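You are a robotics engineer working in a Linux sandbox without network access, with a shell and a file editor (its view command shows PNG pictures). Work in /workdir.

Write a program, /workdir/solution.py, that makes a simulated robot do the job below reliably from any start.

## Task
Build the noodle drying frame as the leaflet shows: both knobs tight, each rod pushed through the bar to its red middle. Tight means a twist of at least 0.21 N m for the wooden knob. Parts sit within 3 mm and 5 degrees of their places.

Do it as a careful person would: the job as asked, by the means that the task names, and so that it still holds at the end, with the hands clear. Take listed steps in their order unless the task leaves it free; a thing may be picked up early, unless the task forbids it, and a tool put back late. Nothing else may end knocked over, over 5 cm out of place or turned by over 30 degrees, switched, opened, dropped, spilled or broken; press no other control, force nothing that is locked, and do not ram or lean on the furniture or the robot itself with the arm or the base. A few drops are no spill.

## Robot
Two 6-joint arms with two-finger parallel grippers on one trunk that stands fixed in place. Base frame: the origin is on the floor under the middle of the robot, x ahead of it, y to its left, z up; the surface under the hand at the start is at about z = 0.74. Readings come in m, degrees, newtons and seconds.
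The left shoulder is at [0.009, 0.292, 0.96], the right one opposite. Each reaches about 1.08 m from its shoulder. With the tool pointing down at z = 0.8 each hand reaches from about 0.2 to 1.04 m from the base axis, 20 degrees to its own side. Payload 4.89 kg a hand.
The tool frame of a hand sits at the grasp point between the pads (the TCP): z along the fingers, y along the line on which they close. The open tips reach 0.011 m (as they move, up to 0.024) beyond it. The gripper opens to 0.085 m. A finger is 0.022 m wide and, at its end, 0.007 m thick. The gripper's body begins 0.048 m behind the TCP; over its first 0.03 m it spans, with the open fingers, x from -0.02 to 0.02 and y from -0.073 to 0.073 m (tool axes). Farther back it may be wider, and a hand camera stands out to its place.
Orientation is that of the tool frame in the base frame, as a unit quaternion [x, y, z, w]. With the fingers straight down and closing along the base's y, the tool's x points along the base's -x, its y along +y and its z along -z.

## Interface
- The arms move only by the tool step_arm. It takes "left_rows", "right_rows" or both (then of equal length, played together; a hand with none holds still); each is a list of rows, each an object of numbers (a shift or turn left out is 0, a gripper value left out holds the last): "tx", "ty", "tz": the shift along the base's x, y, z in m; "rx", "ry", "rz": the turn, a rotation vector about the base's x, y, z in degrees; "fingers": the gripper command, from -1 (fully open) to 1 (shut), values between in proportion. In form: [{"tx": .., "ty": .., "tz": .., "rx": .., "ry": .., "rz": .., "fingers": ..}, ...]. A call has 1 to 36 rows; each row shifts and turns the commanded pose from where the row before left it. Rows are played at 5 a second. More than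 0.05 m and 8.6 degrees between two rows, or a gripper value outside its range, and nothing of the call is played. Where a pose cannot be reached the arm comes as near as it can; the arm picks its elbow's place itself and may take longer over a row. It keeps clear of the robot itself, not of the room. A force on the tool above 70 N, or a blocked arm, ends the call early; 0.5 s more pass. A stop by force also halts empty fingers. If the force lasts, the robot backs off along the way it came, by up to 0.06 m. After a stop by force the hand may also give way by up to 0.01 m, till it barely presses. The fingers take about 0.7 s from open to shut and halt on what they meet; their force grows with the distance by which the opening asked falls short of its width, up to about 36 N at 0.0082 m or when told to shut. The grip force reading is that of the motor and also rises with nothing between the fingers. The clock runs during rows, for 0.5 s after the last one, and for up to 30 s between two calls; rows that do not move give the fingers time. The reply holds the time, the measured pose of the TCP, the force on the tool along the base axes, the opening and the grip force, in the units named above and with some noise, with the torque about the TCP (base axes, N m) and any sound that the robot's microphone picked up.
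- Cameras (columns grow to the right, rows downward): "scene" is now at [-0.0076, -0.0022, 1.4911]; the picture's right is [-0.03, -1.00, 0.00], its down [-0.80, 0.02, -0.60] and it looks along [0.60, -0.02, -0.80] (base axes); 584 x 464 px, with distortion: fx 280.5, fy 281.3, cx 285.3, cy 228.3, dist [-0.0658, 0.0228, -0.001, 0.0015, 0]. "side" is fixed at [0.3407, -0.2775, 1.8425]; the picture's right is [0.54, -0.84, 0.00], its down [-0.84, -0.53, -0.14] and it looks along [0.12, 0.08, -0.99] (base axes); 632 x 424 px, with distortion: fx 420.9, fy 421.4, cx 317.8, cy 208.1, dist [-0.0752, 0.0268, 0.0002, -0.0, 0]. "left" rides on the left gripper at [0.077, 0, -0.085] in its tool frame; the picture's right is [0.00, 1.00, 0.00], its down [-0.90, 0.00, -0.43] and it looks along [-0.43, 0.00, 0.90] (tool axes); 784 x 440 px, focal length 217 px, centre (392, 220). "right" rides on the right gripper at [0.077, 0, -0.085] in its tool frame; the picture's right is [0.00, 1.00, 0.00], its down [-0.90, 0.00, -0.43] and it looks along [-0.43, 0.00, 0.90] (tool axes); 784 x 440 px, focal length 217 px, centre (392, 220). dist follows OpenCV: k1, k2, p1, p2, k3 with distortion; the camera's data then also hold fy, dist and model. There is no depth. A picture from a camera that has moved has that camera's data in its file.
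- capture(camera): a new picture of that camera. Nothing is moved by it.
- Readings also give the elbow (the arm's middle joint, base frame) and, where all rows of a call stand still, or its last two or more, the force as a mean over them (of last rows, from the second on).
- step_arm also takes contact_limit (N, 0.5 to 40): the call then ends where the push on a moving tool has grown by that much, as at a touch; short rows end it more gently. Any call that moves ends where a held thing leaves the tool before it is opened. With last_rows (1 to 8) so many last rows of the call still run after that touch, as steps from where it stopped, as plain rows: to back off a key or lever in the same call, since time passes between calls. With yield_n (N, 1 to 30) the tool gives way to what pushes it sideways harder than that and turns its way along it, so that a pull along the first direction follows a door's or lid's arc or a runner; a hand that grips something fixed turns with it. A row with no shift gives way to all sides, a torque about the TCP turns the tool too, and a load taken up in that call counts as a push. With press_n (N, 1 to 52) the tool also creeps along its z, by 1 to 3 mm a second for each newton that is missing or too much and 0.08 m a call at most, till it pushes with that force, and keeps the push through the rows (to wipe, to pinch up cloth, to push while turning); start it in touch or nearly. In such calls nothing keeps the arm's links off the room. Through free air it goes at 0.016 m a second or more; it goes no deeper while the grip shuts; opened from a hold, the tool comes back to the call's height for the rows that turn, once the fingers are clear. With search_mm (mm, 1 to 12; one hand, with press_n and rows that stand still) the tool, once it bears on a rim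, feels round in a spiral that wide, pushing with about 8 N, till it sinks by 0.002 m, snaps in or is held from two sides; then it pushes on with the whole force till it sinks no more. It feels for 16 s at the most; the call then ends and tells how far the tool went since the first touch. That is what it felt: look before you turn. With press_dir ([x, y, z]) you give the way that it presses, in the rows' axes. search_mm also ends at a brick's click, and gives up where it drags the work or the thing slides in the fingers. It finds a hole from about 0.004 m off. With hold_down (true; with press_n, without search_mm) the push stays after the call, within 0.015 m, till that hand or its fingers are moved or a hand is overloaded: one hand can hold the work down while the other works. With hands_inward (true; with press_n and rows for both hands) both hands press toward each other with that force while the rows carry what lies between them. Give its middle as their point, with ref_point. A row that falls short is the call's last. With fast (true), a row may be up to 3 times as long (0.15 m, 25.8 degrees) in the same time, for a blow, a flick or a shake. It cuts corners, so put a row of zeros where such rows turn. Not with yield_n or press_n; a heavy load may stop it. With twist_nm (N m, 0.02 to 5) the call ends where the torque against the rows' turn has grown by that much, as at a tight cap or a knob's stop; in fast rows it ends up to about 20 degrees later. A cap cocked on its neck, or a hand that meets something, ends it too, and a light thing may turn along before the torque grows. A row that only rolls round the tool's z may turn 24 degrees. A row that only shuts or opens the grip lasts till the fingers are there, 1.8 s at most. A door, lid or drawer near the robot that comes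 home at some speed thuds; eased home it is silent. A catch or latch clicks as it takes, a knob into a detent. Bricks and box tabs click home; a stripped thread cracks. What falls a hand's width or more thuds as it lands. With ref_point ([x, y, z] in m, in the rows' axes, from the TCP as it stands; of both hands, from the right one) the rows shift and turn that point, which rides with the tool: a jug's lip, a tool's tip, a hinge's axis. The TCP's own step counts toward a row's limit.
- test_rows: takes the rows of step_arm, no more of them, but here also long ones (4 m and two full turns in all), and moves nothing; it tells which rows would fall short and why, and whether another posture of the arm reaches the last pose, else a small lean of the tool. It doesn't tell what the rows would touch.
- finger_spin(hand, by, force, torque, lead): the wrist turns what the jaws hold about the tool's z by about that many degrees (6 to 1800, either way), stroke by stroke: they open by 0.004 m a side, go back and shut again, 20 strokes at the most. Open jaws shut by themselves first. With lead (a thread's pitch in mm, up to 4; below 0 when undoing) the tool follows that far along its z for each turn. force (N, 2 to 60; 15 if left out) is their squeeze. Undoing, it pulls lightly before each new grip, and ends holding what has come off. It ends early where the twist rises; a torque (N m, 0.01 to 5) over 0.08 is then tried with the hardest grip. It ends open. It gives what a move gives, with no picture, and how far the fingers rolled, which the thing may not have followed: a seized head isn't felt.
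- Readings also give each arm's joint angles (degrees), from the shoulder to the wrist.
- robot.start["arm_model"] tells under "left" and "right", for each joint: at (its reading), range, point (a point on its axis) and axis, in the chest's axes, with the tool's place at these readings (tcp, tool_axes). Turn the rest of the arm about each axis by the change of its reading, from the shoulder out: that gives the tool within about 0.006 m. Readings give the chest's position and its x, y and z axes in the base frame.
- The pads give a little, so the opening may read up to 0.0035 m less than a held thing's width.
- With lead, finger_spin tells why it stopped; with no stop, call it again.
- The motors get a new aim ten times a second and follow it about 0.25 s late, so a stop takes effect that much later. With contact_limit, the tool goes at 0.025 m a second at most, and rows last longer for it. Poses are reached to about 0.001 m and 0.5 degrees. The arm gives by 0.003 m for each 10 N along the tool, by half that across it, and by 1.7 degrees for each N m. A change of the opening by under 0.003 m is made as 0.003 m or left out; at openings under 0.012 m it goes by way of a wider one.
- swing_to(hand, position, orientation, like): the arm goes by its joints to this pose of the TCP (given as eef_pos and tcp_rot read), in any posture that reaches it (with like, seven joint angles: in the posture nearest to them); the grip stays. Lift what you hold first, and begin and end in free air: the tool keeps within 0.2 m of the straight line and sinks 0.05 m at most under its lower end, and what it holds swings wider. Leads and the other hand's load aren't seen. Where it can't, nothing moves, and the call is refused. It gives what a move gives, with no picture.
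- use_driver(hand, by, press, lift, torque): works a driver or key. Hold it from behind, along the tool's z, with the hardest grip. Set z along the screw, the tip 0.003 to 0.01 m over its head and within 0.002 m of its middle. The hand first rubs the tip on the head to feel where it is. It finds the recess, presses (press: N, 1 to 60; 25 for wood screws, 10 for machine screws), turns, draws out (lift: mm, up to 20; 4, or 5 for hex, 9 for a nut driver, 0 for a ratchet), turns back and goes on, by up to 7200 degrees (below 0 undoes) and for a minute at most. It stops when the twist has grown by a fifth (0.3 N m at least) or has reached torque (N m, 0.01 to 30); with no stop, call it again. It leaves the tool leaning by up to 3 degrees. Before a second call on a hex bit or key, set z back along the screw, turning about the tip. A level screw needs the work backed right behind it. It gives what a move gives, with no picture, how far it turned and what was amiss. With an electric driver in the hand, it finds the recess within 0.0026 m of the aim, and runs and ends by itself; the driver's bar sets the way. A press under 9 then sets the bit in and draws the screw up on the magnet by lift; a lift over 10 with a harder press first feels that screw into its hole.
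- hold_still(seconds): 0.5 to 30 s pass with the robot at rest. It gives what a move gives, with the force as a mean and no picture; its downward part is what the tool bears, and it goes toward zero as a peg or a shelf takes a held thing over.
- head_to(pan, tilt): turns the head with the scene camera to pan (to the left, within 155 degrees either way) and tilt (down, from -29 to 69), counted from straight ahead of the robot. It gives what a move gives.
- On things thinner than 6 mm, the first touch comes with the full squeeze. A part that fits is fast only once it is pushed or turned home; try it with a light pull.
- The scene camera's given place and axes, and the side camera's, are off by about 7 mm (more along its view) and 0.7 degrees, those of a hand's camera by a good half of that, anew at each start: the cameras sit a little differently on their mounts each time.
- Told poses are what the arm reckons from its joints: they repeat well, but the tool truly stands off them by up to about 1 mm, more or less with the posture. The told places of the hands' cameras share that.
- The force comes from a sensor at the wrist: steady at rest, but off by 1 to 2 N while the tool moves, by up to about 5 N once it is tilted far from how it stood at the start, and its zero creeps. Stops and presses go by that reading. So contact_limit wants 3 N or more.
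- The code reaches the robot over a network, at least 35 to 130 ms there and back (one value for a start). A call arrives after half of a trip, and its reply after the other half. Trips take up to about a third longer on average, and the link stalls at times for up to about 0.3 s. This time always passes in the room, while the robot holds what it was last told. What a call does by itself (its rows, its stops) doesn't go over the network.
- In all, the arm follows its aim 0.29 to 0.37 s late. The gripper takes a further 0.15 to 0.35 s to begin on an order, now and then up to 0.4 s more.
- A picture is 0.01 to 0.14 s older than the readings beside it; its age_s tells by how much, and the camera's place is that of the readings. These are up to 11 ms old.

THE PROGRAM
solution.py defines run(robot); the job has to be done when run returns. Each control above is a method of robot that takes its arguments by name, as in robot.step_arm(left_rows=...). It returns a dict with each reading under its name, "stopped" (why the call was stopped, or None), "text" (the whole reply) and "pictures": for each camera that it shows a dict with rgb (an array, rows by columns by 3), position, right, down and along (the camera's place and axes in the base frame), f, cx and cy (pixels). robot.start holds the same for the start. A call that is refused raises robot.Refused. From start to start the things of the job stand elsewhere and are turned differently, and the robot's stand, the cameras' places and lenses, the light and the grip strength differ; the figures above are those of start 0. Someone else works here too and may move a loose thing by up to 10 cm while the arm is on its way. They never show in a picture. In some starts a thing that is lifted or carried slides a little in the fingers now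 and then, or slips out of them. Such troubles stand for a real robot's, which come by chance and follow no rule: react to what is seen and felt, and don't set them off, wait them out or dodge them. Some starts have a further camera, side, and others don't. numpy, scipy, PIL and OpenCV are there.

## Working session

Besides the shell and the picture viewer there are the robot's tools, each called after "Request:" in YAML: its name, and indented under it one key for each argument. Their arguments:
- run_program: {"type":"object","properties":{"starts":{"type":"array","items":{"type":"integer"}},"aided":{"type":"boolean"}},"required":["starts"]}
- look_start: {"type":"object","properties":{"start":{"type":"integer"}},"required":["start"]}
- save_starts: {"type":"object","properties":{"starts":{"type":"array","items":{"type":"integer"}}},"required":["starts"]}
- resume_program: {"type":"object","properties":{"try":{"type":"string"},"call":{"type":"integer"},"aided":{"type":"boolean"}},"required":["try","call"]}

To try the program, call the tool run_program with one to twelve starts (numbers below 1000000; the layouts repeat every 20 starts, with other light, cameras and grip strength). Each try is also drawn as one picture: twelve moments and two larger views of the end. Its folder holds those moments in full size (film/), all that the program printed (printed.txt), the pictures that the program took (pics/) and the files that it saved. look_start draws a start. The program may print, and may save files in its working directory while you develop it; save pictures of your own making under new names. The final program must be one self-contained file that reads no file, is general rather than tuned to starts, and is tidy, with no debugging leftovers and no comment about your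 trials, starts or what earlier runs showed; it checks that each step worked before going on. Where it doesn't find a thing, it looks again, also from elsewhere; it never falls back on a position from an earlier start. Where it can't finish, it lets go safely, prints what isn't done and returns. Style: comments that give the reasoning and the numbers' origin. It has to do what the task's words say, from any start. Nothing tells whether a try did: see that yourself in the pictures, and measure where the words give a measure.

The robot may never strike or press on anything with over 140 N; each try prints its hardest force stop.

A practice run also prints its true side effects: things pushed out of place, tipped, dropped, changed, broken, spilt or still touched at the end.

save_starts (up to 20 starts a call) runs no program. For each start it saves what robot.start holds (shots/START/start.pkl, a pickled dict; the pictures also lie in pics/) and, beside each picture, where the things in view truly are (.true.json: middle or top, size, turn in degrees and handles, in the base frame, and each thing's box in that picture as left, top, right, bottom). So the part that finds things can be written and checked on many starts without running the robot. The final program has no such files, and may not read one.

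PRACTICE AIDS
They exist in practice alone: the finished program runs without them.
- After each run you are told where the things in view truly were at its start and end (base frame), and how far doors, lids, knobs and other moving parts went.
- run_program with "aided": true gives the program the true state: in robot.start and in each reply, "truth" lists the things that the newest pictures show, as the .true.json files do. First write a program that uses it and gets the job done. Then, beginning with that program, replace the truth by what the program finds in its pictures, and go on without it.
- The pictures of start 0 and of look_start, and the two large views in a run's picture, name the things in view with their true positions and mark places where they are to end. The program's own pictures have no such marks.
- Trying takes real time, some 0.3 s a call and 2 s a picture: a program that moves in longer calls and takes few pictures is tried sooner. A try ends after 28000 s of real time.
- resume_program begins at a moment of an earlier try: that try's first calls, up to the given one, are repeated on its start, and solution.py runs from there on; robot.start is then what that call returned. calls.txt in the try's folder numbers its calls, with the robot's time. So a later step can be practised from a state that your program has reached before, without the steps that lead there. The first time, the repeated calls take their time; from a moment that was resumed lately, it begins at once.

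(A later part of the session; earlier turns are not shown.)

Request:
run_program:
  starts: [120,124,126,129,130,132,133,134,135,136,137,138]
  aided: true

```text
start 120: the program ran to its end; ended at 1116 s after 432 calls; force stops 0; side effects: none; picture: runs/011_start120/film.png
truly, at the start (base frame, m): frame post middle [0.539, 0.31, 0.766], turned -90.0 degrees; frame post middle [0.539, 0.235, 0.766], turned -90.0 degrees; holed bar middle [0.65, -0.05, 0.768], turned -90.0 degrees; drying rod middle [0.55, -0.268, 0.771], turned -90.0 degrees; drying rod middle [0.55, -0.303, 0.771], turned -90.0 degrees; drying rod middle [0.55, -0.338, 0.771], turned -90.0 degrees; drying rod middle [0.55, -0.373, 0.771], turned -90.0 degrees; drying rod middle [0.55, -0.408, 0.771], turned -90.0 degrees; drying rod middle [0.55, -0.443, 0.771], turned -90.0 degrees; wooden knob middle [0.392, 0.119, 0.769], turned -152.0 degrees; wooden knob middle [0.706, 0.13, 0.769], turned 92.0 degrees; frame base middle [0.505, -0.05, 0.767], turned -90.0 degrees; noodle frame board middle [0.55, -0.05, 0.755], turned -90.0 degrees; noodle drying frame leaflet middle [0.918, -0.294, 0.873], turned -77.0 degrees
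truly, at the end (base frame, m): frame post middle [0.506, 0.09, 0.884], turned -92.0 degrees; frame post middle [0.505, -0.19, 0.884], turned -92.0 degrees; holed bar middle [0.505, -0.05, 0.984], turned -90.0 degrees; drying rod middle [0.506, 0.05, 0.983], turned -90.0 degrees; drying rod middle [0.506, 0.01, 0.983], turned -90.0 degrees; drying rod middle [0.506, -0.03, 0.983], turned -90.0 degrees; drying rod middle [0.505, -0.07, 0.983], turned -90.0 degrees; drying rod middle [0.505, -0.11, 0.983], turned -90.0 degrees; drying rod middle [0.505, -0.15, 0.983], turned -90.0 degrees; wooden knob middle [0.505, -0.19, 1.013], turned 125.0 degrees; wooden knob middle [0.506, 0.09, 1.013], turned 104.0 degrees
d 0.9 0.2
    #368 look lr rod(held) m0.98 n176 err [-0.3 -0.2  1.2] tilt 90/89.6 misfit 132.2 1.0 0.4 moved 0.5 0.0
    #371 look lr rod(held) m0.94 n176 err [-0.4 -0.1  0.7] tilt 90/90.2 misfit 133.3 0.7 0.3 moved 0.4 0.1
      forces [0.  0.5 1.  0.8 1.3 0.3]
    #384 look lr rod(held) m0.96 n134 err [-0.7 -0.9  1.2] tilt 90/90.2 misfit 0.7 0.6 0.4 moved 0.3 0.1
    #388 look lr rod m0.94 n161 err [-0.3 -0.7  1.4] tilt 90/90.1 misfit 0.1 1.0 0.2 moved 0.9 0.2
#390 t=1039 cpu=74 === rod at -100 mm
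  #390 pick rod right w10+24 hold [-17.   0.  53.] pick z[ 0.18 -0.   -0.98] place z[ 0.18 -0.26 -0.95] at [ 0.505 -0.151  0.985]
    #392 look r rod m1.00 n104 err [-1.3 -0.8  0.8] tilt 90/89.9  moved 0.6 0.2
    #398 look r rod(held) m0.98 n83 err [-1.3 -0.7  1. ] tilt 90/89.9 misfit -45.7 331.2 0.5 moved 0.9 0.3
    #400 look lr rod(held) m0.96 n170 err [-0.8  0.3  1.4] tilt 90/90.3 misfit 158.4 1.4 0.2 moved 0.7 0.3
    #403 look lr rod(held) m0.97 n172 err [-0.5 -0.5  1.6] tilt 90/90.2 misfit 133.1 0.4 0.2 moved 0.2 0.1
      forces [0.  0.5 0.9 0.7 0.6 0.8]
    #416 look lr rod(held) m0.95 n129 err [-0.2  0.1  0.8] tilt 90/90.5 misfit -0.2 0.5 0.3 moved 0.2 0.2
    #420 look lr rod m0.95 n161 err [-0.2 -0.8  1.6] tilt 90/90.0 misfit -0.1 0.9 0.2 moved 0.2 0.5
#422 t=1090 --- take stock
    #428 base m0.88 n339 err [ 0.1 -0.9  0.7] tilt 0/0.1
    #428 look lr post m0.99 n174 err [-0.3 -0.5  1. ] tilt 0/0.1 misfit 0.2 0.3 0.3 moved 0.1 0.1
    #428 look lr post m0.96 n164 err [-0.2 -0.8  0.7] tilt 0/0.1 misfit 0.1 0.2 0.2 moved 0.1 0.1
    #428 look lr bar m0.92 n454 err [ 0.4 -0.8  0.7] tilt 0/90.0 misfit -0.2 0.5 0.5 moved 0.1 0.0
    #428 look lr knob m0.92 n160 err [-0.2 -0.6  1.5] tilt 0/0.1 misfit 0.0 0.3 0.1 moved 0.1 0.1
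    #428 look lr knob m0.88 n85 err [-0.2 -0.6  1.3] tilt 0/0.0 misfit 0.1 0.1 0.0 moved 0.3 0.0
    #428 look lr rod m0.83 n140 err [ 0.4 -0.8  1.3] tilt 90/90.0 misfit -0.5 1.3 0.5 moved 0.2 0.0
    #428 look lr rod m0.92 n172 err [-0.3 -0.7  1.2] tilt 90/90.0 misfit 0.0 1.3 0.5 moved 0.1 0.0
    #428 look lr rod m0.91 n174 err [-0.2 -0.7  1.2] tilt 90/90.0 misfit -0.2 1.3 0.4 moved 0.1 0.0
    #428 look lr rod m0.87 n173 err [ 0.2 -1.   1.3] tilt 90/90.1 misfit 0.1 1.4 0.5 moved 0.1 0.0
    #428 look lr rod m0.90 n160 err [ 0.3 -0.9  1.4] tilt 90/90.1 misfit -0.1 1.4 0.6 moved 0.1 0.0
    #428 look lr rod m0.90 n174 err [ 0.2 -1.2  1.6] tilt 90/90.0 misfit -0.2 1.2 0.5 moved 0.1 0.0
the frame is built
end 432 1115.7 81.030173226

start 124: the program ran to its end; ended at 1089 s after 413 calls; force stops 0; side effects: none; picture: runs/011_start124/film.png
truly, at the start (base frame, m): frame post middle [0.539, 0.41, 0.766], turned -90.0 degrees; frame post middle [0.539, 0.335, 0.766], turned -90.0 degrees; holed bar middle [0.672, 0.116, 0.768], turned -85.0 degrees; drying rod middle [0.55, -0.168, 0.771], turned -90.0 degrees; drying rod middle [0.55, -0.203, 0.771], turned -90.0 degrees; drying rod middle [0.55, -0.238, 0.771], turned -90.0 degrees; drying rod middle [0.55, -0.273, 0.771], turned -90.0 degrees; drying rod middle [0.55, -0.308, 0.771], turned -90.0 degrees; drying rod middle [0.55, -0.343, 0.771], turned -90.0 degrees; wooden knob middle [0.405, 0.282, 0.769], turned 45.0 degrees; wooden knob middle [0.58, 0.268, 0.769], turned -90.0 degrees; frame base middle [0.505, 0.05, 0.767], turned -90.0 degrees; noodle frame board middle [0.55, 0.05, 0.755], turned -90.0 degrees; noodle drying frame leaflet middle [0.897, -0.221, 0.873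], turned -103.0 degrees
truly, at the end (base frame, m): frame post middle [0.505, 0.19, 0.884], turned -92.0 degrees; frame post middle [0.505, -0.09, 0.884], turned -92.0 degrees; holed bar middle [0.505, 0.05, 0.984], turned -90.0 degrees; drying rod middle [0.505, 0.15, 0.983], turned -90.0 degrees; drying rod middle [0.505, 0.11, 0.983], turned -90.0 degrees; drying rod middle [0.505, 0.07, 0.983], turned -90.0 degrees; drying rod middle [0.506, 0.03, 0.983], turned -90.0 degrees; drying rod middle [0.504, -0.01, 0.983], turned -90.0 degrees; drying rod middle [0.505, -0.05, 0.983], turned -90.0 degrees; wooden knob middle [0.505, 0.19, 1.013], turned -7.0 degrees; wooden knob middle [0.505, -0.09, 1.013], turned -178.0 degrees
 misfit -44.0 338.5 0.1 moved 0.7 0.1
    #349 look lr rod(held) m0.96 n186 err [-0.7  0.5 -0.3] tilt 90/89.9 misfit 156.7 0.7 0.4 moved 1.4 0.1
    #352 look lr rod(held) m0.93 n186 err [-0.7 -0.2 -0.1] tilt 90/90.3 misfit 132.6 0.5 0.3 moved 0.3 0.1
      forces [0.  0.8 0.8 0.5 0.6 1.2]
    #365 look lr rod(held) m0.96 n134 err [ 0.2  0.4 -0.4] tilt 90/90.3 misfit 0.9 0.6 0.3 moved 0.3 0.2
    #369 look lr rod m0.97 n161 err [0.3 0.2 0.4] tilt 90/90.0 misfit 0.9 1.4 0.4 moved 0.3 0.4
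#371 t=1010 cpu=72 === rod at -100 mm
  #371 pick rod right w10+24 hold [-16.   0.  56.] pick z[ 0.34 -0.   -0.94] place z[ 0.35 -0.   -0.94] at [ 0.505 -0.05   0.984]
    #373 look r rod m1.00 n104 err [-1.3  0.5 -0.9] tilt 90/89.8  moved 0.3 0.3
    #379 look r rod(held) m0.93 n91 err [-1.6  0.3 -0.7] tilt 90/89.9 misfit -44.9 332.9 0.2 moved 0.4 0.2
    #381 look lr rod(held) m0.94 n186 err [-0.3  0.7  0.2] tilt 90/90.2 misfit 157.3 0.8 0.3 moved 1.6 0.2
    #384 look lr rod(held) m0.97 n184 err [-0.6  0.4 -0.2] tilt 90/90.3 misfit 132.5 0.5 0.3 moved 0.4 0.1
      forces [0.  1.4 1.7 1.  1.7 1.2]
    #397 look lr rod(held) m0.98 n130 err [ 0.  -0.1  0.3] tilt 89/89.1 misfit -0.1 2.2 1.2 moved 0.5 1.2
    #401 look lr rod m0.99 n157 err [-0.1  0.   0.5] tilt 90/90.0 misfit 0.1 1.3 0.4 moved 0.8 1.0
#403 t=1062 --- take stock
    #409 base m0.83 n352 err [0.3 0.7 0.1] tilt 0/0.1
    #409 look lr post m1.00 n163 err [-0.2  0.6 -0.1] tilt 0/0.1 misfit 0.1 0.3 0.4 moved 0.1 0.0
    #409 look lr post m0.98 n161 err [1.1 0.6 0.4] tilt 0/0.0 misfit -0.0 0.1 0.2 moved 0.1 0.0
    #409 look lr bar m0.89 n465 err [ 0.4  0.2 -0.1] tilt 0/89.8 misfit -0.2 0.4 0.5 moved 0.1 0.0
    #409 look lr knob m0.86 n147 err [-0.3  0.1  0.4] tilt 0/0.1 misfit -0.0 0.2 0.0 moved 0.1 0.1
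    #409 look lr knob m0.95 n157 err [0.9 0.3 1. ] tilt 0/0.2 misfit 0.1 0.3 0.1 moved 0.1 0.0
    #409 look lr rod m0.87 n152 err [0.6 0.4 0.9] tilt 90/90.1 misfit 0.0 1.3 0.5 moved 0.2 0.0
    #409 look lr rod m0.88 n150 err [0.8 0.4 0.7] tilt 90/90.0 misfit -0.2 1.5 0.6 moved 0.2 0.0
    #409 look lr rod m0.90 n174 err [0.5 0.4 0.6] tilt 90/90.1 misfit -0.0 1.6 0.6 moved 0.2 0.0
    #409 look lr rod m0.89 n153 err [0.5 0.1 0.6] tilt 90/89.9 misfit -1.1 1.6 0.7 moved 0.2 0.0
    #409 look lr rod m0.89 n155 err [0.2 0.2 0.5] tilt 90/89.9 misfit 1.1 1.4 0.6 moved 0.2 0.0
    #409 look lr rod m0.87 n160 err [0.2 0.2 0.3] tilt 90/90.0 misfit -0.1 1.3 0.6 moved 0.2 0.0
the frame is built
end 413 1089.2 78.792801287

start 126: the program ran to its end; ended at 1198 s after 454 calls; force stops 0; side effects: none; picture: runs/011_start126/film.png
truly, at the start (base frame, m): frame post middle [0.489, 0.31, 0.766], turned -90.0 degrees; frame post middle [0.489, 0.235, 0.766], turned -90.0 degrees; holed bar middle [0.624, -0.072, 0.768], turned -79.0 degrees; drying rod middle [0.5, -0.268, 0.771], turned -90.0 degrees; drying rod middle [0.5, -0.303, 0.771], turned -90.0 degrees; drying rod middle [0.5, -0.338, 0.771], turned -90.0 degrees; drying rod middle [0.5, -0.373, 0.771], turned -90.0 degrees; drying rod middle [0.5, -0.408, 0.771], turned -90.0 degrees; drying rod middle [0.5, -0.443, 0.771], turned -90.0 degrees; wooden knob middle [0.427, 0.384, 0.756], turned 130.0 degrees; wooden knob middle [0.348, -0.026, 0.769], turned -61.0 degrees; noodle drying frame leaflet middle [0.842, -0.306, 0.873], turned -74.0 degrees; frame base middle [0.455, -0.05, 0.767], turned -90.0 degrees; noodle frame board middle [0.5, -0.05, 0.755], turned -90.0 degrees
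truly, at the end (base frame, m): frame post middle [0.455, 0.09, 0.884], turned -92.0 degrees; frame post middle [0.455, -0.19, 0.884], turned -92.0 degrees; holed bar middle [0.455, -0.05, 0.984], turned -90.0 degrees; drying rod middle [0.455, 0.05, 0.983], turned -90.0 degrees; drying rod middle [0.455, 0.01, 0.983], turned -90.0 degrees; drying rod middle [0.455, -0.03, 0.983], turned -90.0 degrees; drying rod middle [0.456, -0.07, 0.983], turned -90.0 degrees; drying rod middle [0.455, -0.11, 0.983], turned -90.0 degrees; drying rod middle [0.455, -0.15, 0.983], turned -90.0 degrees; wooden knob middle [0.455, 0.09, 1.013], turned 64.0 degrees; wooden knob middle [0.455, -0.19, 1.013], turned -47.0 degrees
oved 0.7 0.1
    #390 look lr rod(held) m0.99 n177 err [ 0.5  0.1 -0.1] tilt 90/90.0 misfit 133.1 0.4 0.3 moved 0.3 0.0
      forces [0.  0.6 0.6 0.6 0.5 0.2]
    #403 look lr rod(held) m0.98 n136 err [ 0.4 -0.  -0.2] tilt 90/90.3 misfit 0.3 1.3 0.9 moved 0.5 0.3
    #407 look lr rod m0.94 n161 err [ 0.5 -0.4 -0.2] tilt 90/90.1 misfit 0.4 2.3 0.9 moved 1.1 0.3
#409 t=1118 cpu=82 === rod at -100 mm
  #409 pick rod right w10+24 hold [-17.   0.  50.] pick z[ 0.  0. -1.] place z[ 0.01  0.   -1.  ] at [ 0.456 -0.15   0.983]
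    #411 look r rod m0.99 n103 err [ 1.1 -0.5 -0.6] tilt 90/90.0  moved 0.3 0.1
    #417 look r rod(held) m0.91 n75 err [ 1.  -0.5 -1. ] tilt 90/89.9 misfit -46.1 334.0 0.3 moved 1.4 0.5
    #419 look lr rod(held) m0.94 n175 err [ 0.2 -0.5  0.4] tilt 91/90.5 misfit 159.2 1.4 0.4 moved 0.6 0.1
    #422 look lr rod(held) m0.96 n174 err [ 0.4 -0.3  0.1] tilt 90/89.9 misfit 133.0 1.2 0.2 moved 0.2 0.0
    #425 look lr rod(held) m0.96 n175 err [ 0.4 -0.3 -0.2] tilt 90/89.9 misfit 133.1 0.8 0.3 moved 0.1 0.0
      forces [0.  0.6 0.6 0.6 1.1 2.5]
    #438 look lr rod(held) m0.96 n127 err [ 0.8 -0.2 -0.6] tilt 90/89.8 misfit -0.1 0.6 0.8 moved 0.3 0.1
    #442 look lr rod m0.91 n160 err [ 0.9 -0.4 -0.2] tilt 90/90.0 misfit -0.1 1.9 0.7 moved 1.6 0.2
#444 t=1171 --- take stock
    #450 base m0.70 n297 err [ 0.2 -0.4 -0.4] tilt 0/0.1
    #450 look lr post m0.99 n163 err [ 0.4  0.  -0.3] tilt 0/0.1 misfit 0.0 0.5 0.6 moved 0.2 0.2
    #450 look lr post m0.98 n160 err [ 0.7  0.3 -0.5] tilt 0/0.2 misfit -0.0 0.4 0.7 moved 0.2 0.1
    #450 look lr bar m0.89 n443 err [ 0.1  0.  -0.9] tilt 0/89.9 misfit -0.5 1.2 0.8 moved 0.2 0.1
    #450 look lr knob m0.93 n159 err [ 0.2  0.  -0.1] tilt 0/0.1 misfit -0.3 0.1 0.0 moved 0.2 0.1
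    #450 look lr knob m0.98 n71 err [ 0.2  0.4 -0.6] tilt 0/0.2 misfit -0.6 0.7 0.1 moved 0.3 0.0
    #450 look lr rod m0.82 n162 err [ 0.2  0.2 -0.4] tilt 90/90.0 misfit -0.4 2.2 0.9 moved 0.2 0.0
    #450 look lr rod m0.88 n151 err [-0.   0.1 -0.3] tilt 90/90.0 misfit 0.0 2.1 0.9 moved 0.2 0.1
    #450 look lr rod m0.84 n153 err [ 0.7  0.2 -0.1] tilt 90/90.0 misfit -0.6 1.9 0.9 moved 0.2 0.0
    #450 look lr rod m0.82 n153 err [-0.2  0.1 -0.1] tilt 90/90.0 misfit -0.6 1.8 0.9 moved 0.2 0.0
    #450 look lr rod m0.76 n171 err [-0.1 -0.1 -0.2] tilt 90/90.0 misfit 0.4 1.8 0.9 moved 0.2 0.0
    #450 look lr rod m0.81 n119 err [ 0.8 -0.1 -0.1] tilt 90/90.1 misfit -0.4 1.5 0.8 moved 0.2 0.0
the frame is built
end 454 1197.5 89.187357242

start 129: the program ran to its end; ended at 1186 s after 452 calls; force stops 0; side effects: none; picture: runs/011_start129/film.png
truly, at the start (base frame, m): frame post middle [0.539, 0.41, 0.766], turned -90.0 degrees; frame post middle [0.539, 0.335, 0.766], turned -90.0 degrees; holed bar middle [0.691, 0.067, 0.768], turned -79.0 degrees; drying rod middle [0.55, -0.168, 0.771], turned -90.0 degrees; drying rod middle [0.55, -0.203, 0.771], turned -90.0 degrees; drying rod middle [0.55, -0.238, 0.771], turned -90.0 degrees; drying rod middle [0.55, -0.273, 0.771], turned -90.0 degrees; drying rod middle [0.55, -0.308, 0.771], turned -90.0 degrees; drying rod middle [0.55, -0.343, 0.771], turned -90.0 degrees; wooden knob middle [0.604, 0.017, 0.769], turned -170.0 degrees; wooden knob middle [0.479, 0.281, 0.769], turned 124.0 degrees; noodle drying frame leaflet middle [0.888, -0.223, 0.873], turned -79.0 degrees; noodle frame board middle [0.55, 0.05, 0.755], turned -90.0 degrees; frame base middle [0.505, 0.05, 0.767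], turned -90.0 degrees
truly, at the end (base frame, m): frame post middle [0.505, 0.19, 0.884], turned -92.0 degrees; frame post middle [0.505, -0.09, 0.884], turned -92.0 degrees; holed bar middle [0.505, 0.05, 0.984], turned -90.0 degrees; drying rod middle [0.505, 0.15, 0.983], turned -90.0 degrees; drying rod middle [0.505, 0.11, 0.983], turned -90.0 degrees; drying rod middle [0.505, 0.07, 0.983], turned -90.0 degrees; drying rod middle [0.505, 0.03, 0.983], turned -90.0 degrees; drying rod middle [0.505, -0.01, 0.983], turned -90.0 degrees; drying rod middle [0.505, -0.05, 0.983], turned -90.0 degrees; wooden knob middle [0.505, -0.09, 1.013], turned -54.0 degrees; wooden knob middle [0.505, 0.19, 1.013], turned 59.0 degrees
t 157.9 2.2 0.5 moved 0.8 0.3
    #388 look lr rod(held) m0.97 n184 err [ 0.2 -0.8 -0.5] tilt 90/89.5 misfit 132.8 0.7 0.3 moved 0.2 0.1
      forces [0.  0.3 0.3 0.5 0.6 0.4]
    #401 look lr rod(held) m0.99 n132 err [ 0.1 -0.1 -0.3] tilt 90/89.5 misfit -0.0 0.4 0.2 moved 0.1 0.1
    #405 look lr rod m0.98 n159 err [0.1 0.1 0.2] tilt 90/89.9 misfit -0.0 1.4 0.4 moved 0.6 0.4
#407 t=1104 cpu=80 === rod at -100 mm
  #407 pick rod right w10+24 hold [-16.   0.  56.] pick z[ 0.34 -0.   -0.94] place z[ 0.35 -0.   -0.94] at [ 0.505 -0.05   0.984]
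    #409 look r rod m0.99 n104 err [-0.5 -0.4 -0.2] tilt 90/89.9  moved 0.3 0.1
    #415 look r rod(held) m0.96 n91 err [-0.9 -0.4 -0.1] tilt 90/89.6 misfit -45.3 333.0 0.5 moved 0.2 0.2
    #417 look lr rod(held) m0.99 n186 err [-0.1 -0.4 -0.5] tilt 90/90.1 misfit 158.0 0.5 0.2 moved 0.6 0.1
    #420 look lr rod(held) m0.98 n185 err [-0.3 -0.3 -0.4] tilt 90/90.1 misfit 132.3 1.1 0.2 moved 0.3 0.0
    #423 look lr rod(held) m0.98 n185 err [-0.1 -0.4 -0.3] tilt 90/90.1 misfit 133.2 0.5 0.1 moved 0.1 0.0
      forces [0.  0.5 0.5 0.7 0.4 0.3]
    #436 look lr rod(held) m0.99 n133 err [-0.3 -0.2 -0.5] tilt 89/89.6 misfit 0.4 1.6 0.7 moved 0.3 0.3
    #440 look lr rod m0.98 n159 err [0.7 0.  0.1] tilt 90/90.1 misfit 0.4 1.1 0.2 moved 0.5 0.5
#442 t=1158 --- take stock
    #448 base m0.91 n326 err [ 0.6  0.2 -0.3] tilt 0/0.1
    #448 look lr post m1.00 n164 err [ 0.3  0.4 -0.3] tilt 0/0.1 misfit 0.0 0.1 0.6 moved 0.1 0.1
    #448 look lr post m1.00 n161 err [ 1.2  0.6 -0.2] tilt 0/0.0 misfit 0.1 0.3 0.7 moved 0.2 0.1
    #448 look lr bar m0.93 n461 err [ 0.3  0.4 -0.4] tilt 0/90.1 misfit -0.2 1.0 0.5 moved 0.1 0.0
    #448 look lr knob m0.93 n154 err [0.1 0.2 0. ] tilt 0/0.1 misfit -0.2 0.2 0.1 moved 0.2 0.1
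    #448 look lr knob m0.93 n103 err [0.5 0.5 0.3] tilt 0/0.2 misfit -0.0 0.6 0.1 moved 0.2 0.0
    #448 look lr rod m0.87 n146 err [0.9 0.7 0.1] tilt 90/90.1 misfit -0.7 1.5 0.4 moved 0.2 0.0
    #448 look lr rod m0.92 n152 err [0.3 0.5 0. ] tilt 90/90.1 misfit -0.0 1.5 0.5 moved 0.2 0.0
    #448 look lr rod m0.82 n153 err [0.9 0.6 0. ] tilt 90/89.9 misfit -0.6 1.4 0.4 moved 0.2 0.0
    #448 look lr rod m0.90 n156 err [0.7 0.3 0. ] tilt 90/90.0 misfit -0.4 1.5 0.5 moved 0.2 0.0
    #448 look lr rod m0.89 n157 err [ 0.5  0.4 -0.1] tilt 90/90.0 misfit -0.2 1.5 0.5 moved 0.2 0.0
    #448 look lr rod m0.84 n143 err [ 0.2  0.3 -0. ] tilt 90/90.1 misfit 0.2 1.2 0.4 moved 0.2 0.1
the frame is built
end 452 1185.6 88.534601936

start 130: the program ran to its end; ended at 1120 s after 433 calls; force stops 0; side effects: none; picture: runs/011_start130/film.png
truly, at the start (base frame, m): frame post middle [0.489, 0.36, 0.766], turned -90.0 degrees; frame post middle [0.489, 0.285, 0.766], turned -90.0 degrees; holed bar middle [0.617, 0.016, 0.768], turned -86.0 degrees; drying rod middle [0.5, -0.218, 0.771], turned -90.0 degrees; drying rod middle [0.5, -0.253, 0.771], turned -90.0 degrees; drying rod middle [0.5, -0.288, 0.771], turned -90.0 degrees; drying rod middle [0.5, -0.323, 0.771], turned -90.0 degrees; drying rod middle [0.5, -0.358, 0.771], turned -90.0 degrees; drying rod middle [0.5, -0.393, 0.771], turned -90.0 degrees; wooden knob middle [0.342, 0.23, 0.769], turned -85.0 degrees; wooden knob middle [0.553, 0.22, 0.769], turned -64.0 degrees; frame base middle [0.455, 0.0, 0.767], turned -90.0 degrees; noodle drying frame leaflet middle [0.814, -0.271, 0.873], turned -100.0 degrees; noodle frame board middle [0.5, 0.0, 0.755], turned -90.0 degrees
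truly, at the end (base frame, m): frame post middle [0.455, 0.14, 0.884], turned -92.0 degrees; frame post middle [0.455, -0.14, 0.884], turned -91.0 degrees; holed bar middle [0.455, 0.0, 0.984], turned -90.0 degrees; drying rod middle [0.454, 0.1, 0.983], turned 90.0 degrees; drying rod middle [0.455, 0.06, 0.983], turned -90.0 degrees; drying rod middle [0.455, 0.02, 0.983], turned -90.0 degrees; drying rod middle [0.455, -0.02, 0.983], turned -90.0 degrees; drying rod middle [0.455, -0.06, 0.983], turned -90.0 degrees; drying rod middle [0.455, -0.1, 0.983], turned -90.0 degrees; wooden knob middle [0.455, 0.14, 1.013], turned -133.0 degrees; wooden knob middle [0.455, -0.14, 1.013], turned -177.0 degrees
1.5 0.3 moved 0.9 0.2
    #369 look lr rod(held) m0.99 n165 err [-0.5  0.2  0.6] tilt 90/90.1 misfit 133.3 0.6 0.3 moved 0.2 0.0
      forces [0.  0.6 0.4 1.5 0.2 3.4]
    #382 look lr rod(held) m1.00 n122 err [-0.3  0.6  0.3] tilt 90/90.3 misfit 0.2 1.5 0.8 moved 0.5 0.3
    #386 look lr rod m0.96 n163 err [-0.2  0.4  0.4] tilt 90/90.0 misfit 0.2 1.5 0.4 moved 0.9 0.7
#388 t=1042 cpu=94 === rod at -100 mm
  #388 pick rod right w10+24 hold [-17.   0.  53.] pick z[ 0.18  0.   -0.98] place z[ 0.18  0.   -0.98] at [ 0.455 -0.1    0.984]
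    #390 look r rod m0.96 n104 err [ 1.   0.2 -0.1] tilt 90/90.1  moved 0.3 0.1
    #396 look r rod(held) m0.97 n79 err [ 0.7 -0.4  0.6] tilt 90/89.7 misfit -44.9 334.2 0.4 moved 0.6 0.1
    #398 look lr rod(held) m0.94 n171 err [-0.2 -0.6  0. ] tilt 90/89.9 misfit 159.2 1.3 0.3 moved 0.6 0.2
    #401 look lr rod(held) m0.98 n170 err [-0.   0.3  0. ] tilt 90/90.3 misfit 133.0 2.0 0.3 moved 0.2 0.1
    #404 look lr rod(held) m0.95 n170 err [-0.   0.4  0.8] tilt 90/90.3 misfit 133.0 0.4 0.3 moved 0.2 0.0
      forces [0.  0.5 0.9 1.1 1.1 2.5]
    #417 look lr rod(held) m0.99 n122 err [-0.4  0.6 -0. ] tilt 90/90.3 misfit 0.6 0.9 0.5 moved 0.3 0.1
    #421 look lr rod m0.97 n161 err [-0.3  0.5  0.5] tilt 90/90.0 misfit 0.6 1.6 0.4 moved 0.5 0.5
#423 t=1094 --- take stock
    #429 base m0.83 n327 err [-0.1  0.3  0.7] tilt 0/0.2
    #429 look lr post m0.99 n164 err [0.5 0.6 0.7] tilt 0/0.2 misfit 0.2 0.4 0.7 moved 0.1 0.1
    #429 look lr post m0.99 n167 err [-0.2  0.4  0.9] tilt 0/0.1 misfit -0.0 0.4 0.8 moved 0.1 0.0
    #429 look lr bar m0.92 n423 err [-0.4  0.5  0.2] tilt 0/90.0 misfit -0.6 1.0 0.5 moved 0.1 0.1
    #429 look lr knob m0.91 n110 err [0.2 0.4 1. ] tilt 0/0.2 misfit -0.2 0.1 0.0 moved 0.2 0.0
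    #429 look lr knob m1.00 n74 err [-1.5  0.1  1.6] tilt 0/0.3 misfit 0.2 1.4 0.1 moved 0.1 0.0
    #429 look lr rod m0.87 n161 err [0.2 0.4 0.8] tilt 90/89.8 misfit 0.0 1.2 0.4 moved 0.1 0.0
    #429 look lr rod m0.89 n142 err [-0.2  0.4  0.9] tilt 90/90.0 misfit -0.5 1.4 0.6 moved 0.1 0.0
    #429 look lr rod m0.85 n153 err [0.4 0.3 0.9] tilt 90/89.9 misfit -0.8 1.3 0.5 moved 0.1 0.0
    #429 look lr rod m0.87 n172 err [-0.   0.1  0.7] tilt 90/89.9 misfit -0.3 1.4 0.5 moved 0.1 0.0
    #429 look lr rod m0.81 n172 err [-0.3  0.2  0.8] tilt 90/90.0 misfit 0.1 1.3 0.5 moved 0.1 0.0
    #429 look lr rod m0.83 n123 err [-0.2  0.2  0.9] tilt 90/90.1 misfit 0.2 1.2 0.5 moved 0.1 0.0
the frame is built
end 433 1119.7 100.737263601

start 132: the program ran to its end; ended at 1062 s after 387 calls; force stops 0; side effects: none; picture: runs/011_start132/film.png
truly, at the start (base frame, m): frame post middle [0.439, 0.41, 0.766], turned -90.0 degrees; frame post middle [0.439, 0.335, 0.766], turned -90.0 degrees; holed bar middle [0.589, 0.028, 0.768], turned -100.0 degrees; drying rod middle [0.45, -0.168, 0.771], turned -90.0 degrees; drying rod middle [0.45, -0.203, 0.771], turned -90.0 degrees; drying rod middle [0.45, -0.238, 0.771], turned -90.0 degrees; drying rod middle [0.45, -0.273, 0.771], turned -90.0 degrees; drying rod middle [0.45, -0.308, 0.771], turned -90.0 degrees; drying rod middle [0.45, -0.343, 0.771], turned -90.0 degrees; wooden knob middle [0.299, 0.228, 0.769], turned -7.0 degrees; wooden knob middle [0.293, 0.132, 0.769], turned 89.0 degrees; noodle drying frame leaflet middle [0.808, -0.227, 0.873], turned -71.0 degrees; noodle frame board middle [0.45, 0.05, 0.755], turned -90.0 degrees; frame base middle [0.405, 0.05, 0.767], turned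 -90.0 degrees
truly, at the end (base frame, m): frame post middle [0.405, 0.19, 0.884], turned -92.0 degrees; frame post middle [0.406, -0.09, 0.884], turned -91.0 degrees; holed bar middle [0.405, 0.05, 0.984], turned -90.0 degrees; drying rod middle [0.405, 0.15, 0.983], turned -90.0 degrees; drying rod middle [0.405, 0.11, 0.983], turned -90.0 degrees; drying rod middle [0.406, 0.07, 0.983], turned -90.0 degrees; drying rod middle [0.406, 0.03, 0.983], turned -90.0 degrees; drying rod middle [0.405, -0.01, 0.983], turned -90.0 degrees; drying rod middle [0.405, -0.05, 0.983], turned -90.0 degrees; wooden knob middle [0.405, 0.19, 1.013], turned -67.0 degrees; wooden knob middle [0.406, -0.09, 1.013], turned -12.0 degrees
r rod(held) m1.00 n110 err [-0.7 -0.2  1.2] tilt 89/90.5 misfit 0.2 1.0 0.7 moved 0.3 0.3
    #340 look lr rod m0.96 n152 err [-0.4  0.   1.3] tilt 90/90.2 misfit -0.1 1.0 0.3 moved 1.0 0.6
#342 t=981 cpu=70 === rod at -100 mm
  #342 pick rod right w10+24 hold [-17.   0.  50.] pick z[ 0.  0. -1.] place z[ 0.  0. -1.] at [ 0.406 -0.05   0.985]
    #344 look r rod m1.00 n93 err [ 0.3 -0.4  0.3] tilt 90/90.1  moved 0.4 0.1
    #350 look r rod(held) m0.95 n60 err [ 0.2  0.4 -0.1] tilt 90/90.0 misfit -45.1 332.9 0.1 moved 0.9 0.4
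    #352 look lr rod(held) m0.94 n154 err [-0.1  0.2  1.1] tilt 90/90.2 misfit 158.4 0.3 0.2 moved 1.2 0.1
    #355 look lr rod(held) m0.97 n155 err [-0.6 -0.3  1.7] tilt 90/90.1 misfit 133.8 0.8 0.1 moved 0.1 0.1
      #365 step_arm stopped: stopped in row 13 (right hand): the force on the tool changed by as much as was asked; the commanded pose now lies on the row's line, as far along as the tool got 
      forces [0.  0.6 1.2 1.3 2.1 0.8]
    #368 look lr rod(held) m0.97 n113 err [-0.6 -0.3  1.4] tilt 90/90.0 misfit 1.1 0.4 0.2 moved 0.5 0.1
    #371 look lr rod(held) m0.99 n110 err [-0.6  0.   1.3] tilt 90/90.1 misfit 0.2 0.9 0.2 moved 0.2 0.1
    #375 look lr rod m0.92 n150 err [-0.2  0.   1.4] tilt 90/89.9 misfit -0.1 1.0 0.4 moved 1.0 0.3
#377 t=1035 --- take stock
    #383 base m0.88 n316 err [ 0.3 -0.4  0.9] tilt 0/0.1
    #383 look lr post m0.99 n167 err [-0.6 -0.1  0.9] tilt 0/0.1 misfit 0.1 0.3 0.4 moved 0.1 0.1
    #383 look lr post m0.95 n170 err [ 0.3 -0.4  1. ] tilt 0/0.1 misfit 0.0 0.1 0.3 moved 0.1 0.1
    #383 look lr bar m0.90 n456 err [ 0.4 -0.   0.7] tilt 0/90.0 misfit -0.3 0.4 0.4 moved 0.1 0.0
    #383 look lr knob m0.91 n127 err [-0.6 -0.2  1.6] tilt 0/0.1 misfit 0.2 0.2 0.0 moved 0.1 0.0
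    #383 look lr knob m0.96 n155 err [-0.2 -0.6  1.6] tilt 0/0.1 misfit 0.0 0.6 0.1 moved 0.1 0.1
    #383 look lr rod m0.90 n133 err [0.2 0.2 1.6] tilt 90/89.9 misfit 0.0 1.1 0.5 moved 0.1 0.0
    #383 look lr rod m0.87 n151 err [-0.1 -0.   1.5] tilt 90/89.9 misfit 0.4 1.2 0.5 moved 0.1 0.0
    #383 look lr rod m0.88 n154 err [0.2 0.  1.5] tilt 90/90.1 misfit -0.8 1.2 0.5 moved 0.1 0.0
    #383 look lr rod m0.88 n153 err [ 0.  -0.2  1.4] tilt 90/90.1 misfit -0.6 1.3 0.5 moved 0.1 0.0
    #383 look lr rod m0.90 n151 err [ 0.4 -0.   1.4] tilt 90/90.1 misfit 0.1 1.2 0.5 moved 0.1 0.0
    #383 look lr rod m0.87 n158 err [ 0.8 -0.1  1.4] tilt 90/89.9 misfit -0.3 1.3 0.5 moved 0.1 0.0
the frame is built
end 387 1061.5 77.418318631

start 133: the program ran to its end; ended at 1066 s after 405 calls; force stops 0; side effects: none; picture: runs/011_start133/film.png
truly, at the start (base frame, m): frame post middle [0.539, 0.31, 0.766], turned -90.0 degrees; frame post middle [0.539, 0.235, 0.766], turned -90.0 degrees; holed bar middle [0.65, -0.05, 0.768], turned -90.0 degrees; drying rod middle [0.55, -0.268, 0.771], turned -90.0 degrees; drying rod middle [0.55, -0.303, 0.771], turned -90.0 degrees; drying rod middle [0.55, -0.338, 0.771], turned -90.0 degrees; drying rod middle [0.55, -0.373, 0.771], turned -90.0 degrees; drying rod middle [0.55, -0.408, 0.771], turned -90.0 degrees; drying rod middle [0.55, -0.443, 0.771], turned -90.0 degrees; wooden knob middle [0.401, 0.101, 0.769], turned -141.0 degrees; wooden knob middle [0.611, 0.361, 0.769], turned -102.0 degrees; noodle drying frame leaflet middle [0.836, -0.381, 0.873], turned -89.0 degrees; frame base middle [0.505, -0.05, 0.767], turned -90.0 degrees; noodle frame board middle [0.55, -0.05, 0.755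], turned -90.0 degrees
truly, at the end (base frame, m): frame post middle [0.505, 0.09, 0.884], turned -92.0 degrees; frame post middle [0.505, -0.19, 0.884], turned -92.0 degrees; holed bar middle [0.505, -0.05, 0.984], turned -90.0 degrees; drying rod middle [0.505, 0.05, 0.983], turned -90.0 degrees; drying rod middle [0.505, 0.01, 0.983], turned -90.0 degrees; drying rod middle [0.505, -0.03, 0.983], turned -90.0 degrees; drying rod middle [0.506, -0.07, 0.983], turned -90.0 degrees; drying rod middle [0.505, -0.11, 0.983], turned -90.0 degrees; drying rod middle [0.506, -0.15, 0.983], turned -90.0 degrees; wooden knob middle [0.505, -0.19, 1.013], turned 126.0 degrees; wooden knob middle [0.505, 0.09, 1.013], turned 174.0 degrees
157.9 1.1 0.6 moved 0.9 0.6
    #339 look lr rod(held) m0.94 n179 err [ 0.2 -0.3  0.2] tilt 90/90.2 misfit 132.8 0.5 0.1 moved 0.3 0.1
      forces [0.  0.4 0.6 0.4 0.3 1.8]
    #352 look lr rod(held) m0.99 n129 err [-0.2 -0.4  0.5] tilt 90/89.9 misfit 0.5 0.5 0.7 moved 0.3 0.3
    #356 look lr rod m0.94 n162 err [-0.1  0.2  0.5] tilt 90/90.1 misfit 0.5 1.5 0.7 moved 1.1 0.3
#358 t=982 cpu=70 === rod at -100 mm
  #358 pick rod right w10+24 hold [-17.   0.  53.] pick z[ 0.18 -0.   -0.98] place z[ 0.19 -0.25 -0.95] at [ 0.505 -0.15   0.984]
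    #360 look r rod m0.96 n104 err [-0.4  0.4 -0.7] tilt 90/89.9  moved 0.2 0.2
    #366 look r rod(held) m0.82 n87 err [-1.2 -0.2 -0.8] tilt 90/89.8 misfit -45.4 332.1 0.3 moved 0.6 0.2
    #368 look lr rod(held) m0.97 n175 err [-0.  -0.6 -0.2] tilt 90/90.0 misfit 158.0 0.8 0.1 moved 0.6 0.2
    #371 look lr rod(held) m0.97 n173 err [ 0.  -0.3 -0.2] tilt 90/90.1 misfit 133.0 0.9 0.1 moved 0.3 0.1
    #374 look lr rod(held) m0.98 n174 err [ 0.1 -0.2 -0.2] tilt 90/90.1 misfit 132.9 0.2 0.1 moved 0.4 0.0
      forces [0.  0.3 0.3 0.6 0.3 0.2 0.2]
    #389 look lr rod(held) m0.89 n125 err [ 0.3 -0.2 -0.3] tilt 90/90.3 misfit -0.2 0.4 0.1 moved 0.2 0.2
    #393 look lr rod m0.93 n162 err [-0.5 -0.4  0.4] tilt 90/90.0 misfit -0.1 1.7 0.7 moved 0.3 0.3
#395 t=1040 --- take stock
    #401 base m0.80 n332 err [0.4 0.2 0.1] tilt 0/0.2
    #401 look lr post m0.97 n173 err [ 0.1  0.5 -0. ] tilt 0/0.1 misfit 0.2 0.5 0.5 moved 0.3 0.1
    #401 look lr post m0.98 n168 err [1.  0.2 0.5] tilt 0/0.1 misfit 0.0 0.1 0.7 moved 0.3 0.1
    #401 look lr bar m0.89 n466 err [ 0.6  0.4 -0.1] tilt 0/90.1 misfit -0.4 0.5 0.3 moved 0.3 0.1
    #401 look lr knob m0.92 n120 err [0.2 0.1 0.2] tilt 0/0.1 misfit -0.3 0.4 0.0 moved 0.3 0.0
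    #401 look lr knob m0.85 n116 err [ 0.7 -0.1  0.9] tilt 0/0.2 misfit -0.1 0.3 0.0 moved 0.3 0.1
    #401 look lr rod m0.86 n151 err [0.7 0.4 0.9] tilt 90/90.0 misfit 0.1 1.1 0.5 moved 0.6 0.1
    #401 look lr rod m0.85 n169 err [1.  0.6 0.7] tilt 90/90.0 misfit -0.3 1.2 0.5 moved 0.3 0.0
    #401 look lr rod m0.84 n174 err [0.9 0.5 0.7] tilt 90/90.0 misfit -0.2 1.0 0.4 moved 0.3 0.0
    #401 look lr rod m0.87 n153 err [0.4 0.3 0.4] tilt 90/90.1 misfit -0.8 1.3 0.5 moved 0.3 0.0
    #401 look lr rod m0.89 n154 err [0.3 0.3 0.3] tilt 90/89.9 misfit 0.2 1.3 0.5 moved 0.3 0.0
    #401 look lr rod m0.87 n154 err [-0.2 -0.   0.4] tilt 90/90.0 misfit -0.3 1.2 0.4 moved 0.2 0.0
the frame is built
end 405 1065.6 76.975748774

start 134: the program ran to its end; ended at 1148 s after 383 calls; force stops 0; side effects: none; picture: runs/011_start134/film.png
truly, at the start (base frame, m): frame post middle [0.489, 0.41, 0.766], turned -90.0 degrees; frame post middle [0.489, 0.335, 0.766], turned -90.0 degrees; holed bar middle [0.6, 0.05, 0.768], turned -90.0 degrees; drying rod middle [0.5, -0.168, 0.771], turned -90.0 degrees; drying rod middle [0.5, -0.203, 0.771], turned -90.0 degrees; drying rod middle [0.5, -0.238, 0.771], turned -90.0 degrees; drying rod middle [0.5, -0.273, 0.771], turned -90.0 degrees; drying rod middle [0.5, -0.308, 0.771], turned -90.0 degrees; drying rod middle [0.5, -0.343, 0.771], turned -90.0 degrees; wooden knob middle [0.353, 0.18, 0.769], turned 133.0 degrees; wooden knob middle [0.49, 0.27, 0.769], turned -19.0 degrees; noodle drying frame leaflet middle [0.773, -0.192, 0.873], turned -90.0 degrees; frame base middle [0.455, 0.05, 0.767], turned -90.0 degrees; noodle frame board middle [0.5, 0.05, 0.755], turned -90.0 degrees
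truly, at the end (base frame, m): frame post middle [0.455, 0.19, 0.884], turned -92.0 degrees; frame post middle [0.455, -0.09, 0.884], turned -91.0 degrees; holed bar middle [0.455, 0.05, 0.984], turned -90.0 degrees; drying rod middle [0.456, 0.15, 0.983], turned -90.0 degrees; drying rod middle [0.456, 0.11, 0.983], turned -90.0 degrees; drying rod middle [0.455, 0.07, 0.983], turned -90.0 degrees; drying rod middle [0.456, 0.03, 0.983], turned -90.0 degrees; drying rod middle [0.455, -0.01, 0.983], turned -90.0 degrees; drying rod middle [0.454, -0.05, 0.983], turned -90.0 degrees; wooden knob middle [0.455, -0.09, 1.013], turned 59.0 degrees; wooden knob middle [0.455, 0.19, 1.013], turned -89.0 degrees; noodle drying frame leaflet middle [0.773, -0.192, 0.873], turned -90.0 degrees
 0.6 0.2
    #319 look lr rod(held) m0.91 n171 err [-0.7  0.   0.4] tilt 90/90.3 misfit 157.8 0.5 0.3 moved 0.1 0.3
    #322 look lr rod(held) m0.94 n169 err [-0.3 -0.1  0.4] tilt 90/90.5 misfit 133.5 0.7 0.4 moved 0.2 0.1
      forces [0.  0.9 0.2 0.8 0.8 1.8]
    #335 look lr rod(held) m0.91 n121 err [-0.6 -0.8  1.3] tilt 90/90.1 misfit 0.4 0.6 0.6 moved 0.1 0.2
    #339 look lr rod m0.88 n163 err [-0.7 -0.6  1.3] tilt 90/90.0 misfit 0.5 1.6 0.7 moved 1.0 0.3
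#341 t=1068 cpu=70 === rod at -100 mm
  #341 pick rod right w10+24 hold [-17.   0.  53.] pick z[ 0.17 -0.   -0.98] place z[ 0.19 -0.   -0.98] at [ 0.455 -0.051  0.984]
    #343 look r rod m0.94 n104 err [-1.1 -0.3  0.6] tilt 90/89.8  moved 0.4 0.2
    #349 look r rod(held) m0.92 n77 err [-1.4 -0.4  0.9] tilt 90/90.0 misfit -45.6 332.0 0.1 moved 0.4 0.4
    #351 look lr rod(held) m0.91 n168 err [-1.1 -0.3  1. ] tilt 90/90.1 misfit 158.2 1.6 0.1 moved 0.7 0.1
    #354 look lr rod(held) m0.89 n168 err [-0.1 -0.5  0.9] tilt 90/90.0 misfit 132.3 0.5 0.2 moved 0.1 0.1
      forces [0.  0.4 0.4 0.2 0.6 4. ]
    #367 look lr rod(held) m0.93 n118 err [-1.1 -0.6  1.4] tilt 90/89.6 misfit 0.9 1.6 1.2 moved 0.2 0.1
    #371 look lr rod m0.84 n161 err [-0.2 -0.7  1.5] tilt 90/90.1 misfit 0.7 1.3 0.6 moved 1.0 0.5
#373 t=1121 --- take stock
    #379 base m0.82 n330 err [-0.1 -0.9  0.6] tilt 0/0.1
    #379 look lr post m0.96 n170 err [-0.4 -0.4  0.5] tilt 0/0.1 misfit -0.0 0.7 0.5 moved 0.1 0.1
    #379 look lr post m0.89 n168 err [ 0.6 -0.8  0.6] tilt 0/0.1 misfit -0.1 0.2 0.5 moved 0.2 0.0
    #379 look lr bar m0.87 n461 err [ 0.2 -0.6  0.3] tilt 0/90.1 misfit -0.3 0.1 0.4 moved 0.2 0.1
    #379 look lr knob m0.94 n158 err [-0.1 -0.4  0.8] tilt 0/0.1 misfit -0.2 0.5 0.0 moved 0.3 0.0
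    #379 look lr knob m0.91 n116 err [ 0.1 -0.9  1.5] tilt 0/0.2 misfit 0.4 0.7 0.1 moved 0.1 0.0
    #379 look lr rod m0.85 n138 err [-0.  -0.6  1.3] tilt 90/90.0 misfit -0.4 1.1 0.6 moved 0.4 0.1
    #379 look lr rod m0.84 n134 err [ 0.2 -0.2  1.4] tilt 90/89.9 misfit -0.8 1.1 0.6 moved 0.3 0.0
    #379 look lr rod m0.85 n174 err [-0.  -0.2  1.1] tilt 90/90.0 misfit 0.3 1.2 0.5 moved 0.2 0.0
    #379 look lr rod m0.80 n154 err [-0.4 -0.5  1.1] tilt 90/90.0 misfit -0.5 1.3 0.6 moved 0.2 0.1
    #379 look lr rod m0.83 n153 err [-0.3 -0.5  1. ] tilt 90/90.0 misfit 0.2 1.2 0.5 moved 0.2 0.1
    #379 look lr rod m0.80 n137 err [ 0.3 -0.6  0.9] tilt 90/90.0 misfit 0.5 1.3 0.5 moved 0.2 0.1
the frame is built
end 383 1147.6 76.852946119

start 135: the program ran to its end; ended at 1121 s after 414 calls; force stops 0; side effects: none; picture: runs/011_start135/film.png
truly, at the start (base frame, m): frame post middle [0.489, 0.41, 0.766], turned -90.0 degrees; frame post middle [0.489, 0.335, 0.766], turned -90.0 degrees; holed bar middle [0.602, 0.077, 0.768], turned 97.0 degrees; drying rod middle [0.5, -0.168, 0.771], turned -90.0 degrees; drying rod middle [0.5, -0.203, 0.771], turned -90.0 degrees; drying rod middle [0.5, -0.238, 0.771], turned -90.0 degrees; drying rod middle [0.5, -0.273, 0.771], turned -90.0 degrees; drying rod middle [0.5, -0.308, 0.771], turned -90.0 degrees; drying rod middle [0.5, -0.343, 0.771], turned -90.0 degrees; wooden knob middle [0.477, 0.258, 0.769], turned -109.0 degrees; wooden knob middle [0.526, 0.483, 0.757], turned -149.0 degrees; frame base middle [0.455, 0.05, 0.767], turned -90.0 degrees; noodle drying frame leaflet middle [0.839, -0.189, 0.873], turned -107.0 degrees; noodle frame board middle [0.5, 0.05, 0.755],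 turned -90.0 degrees
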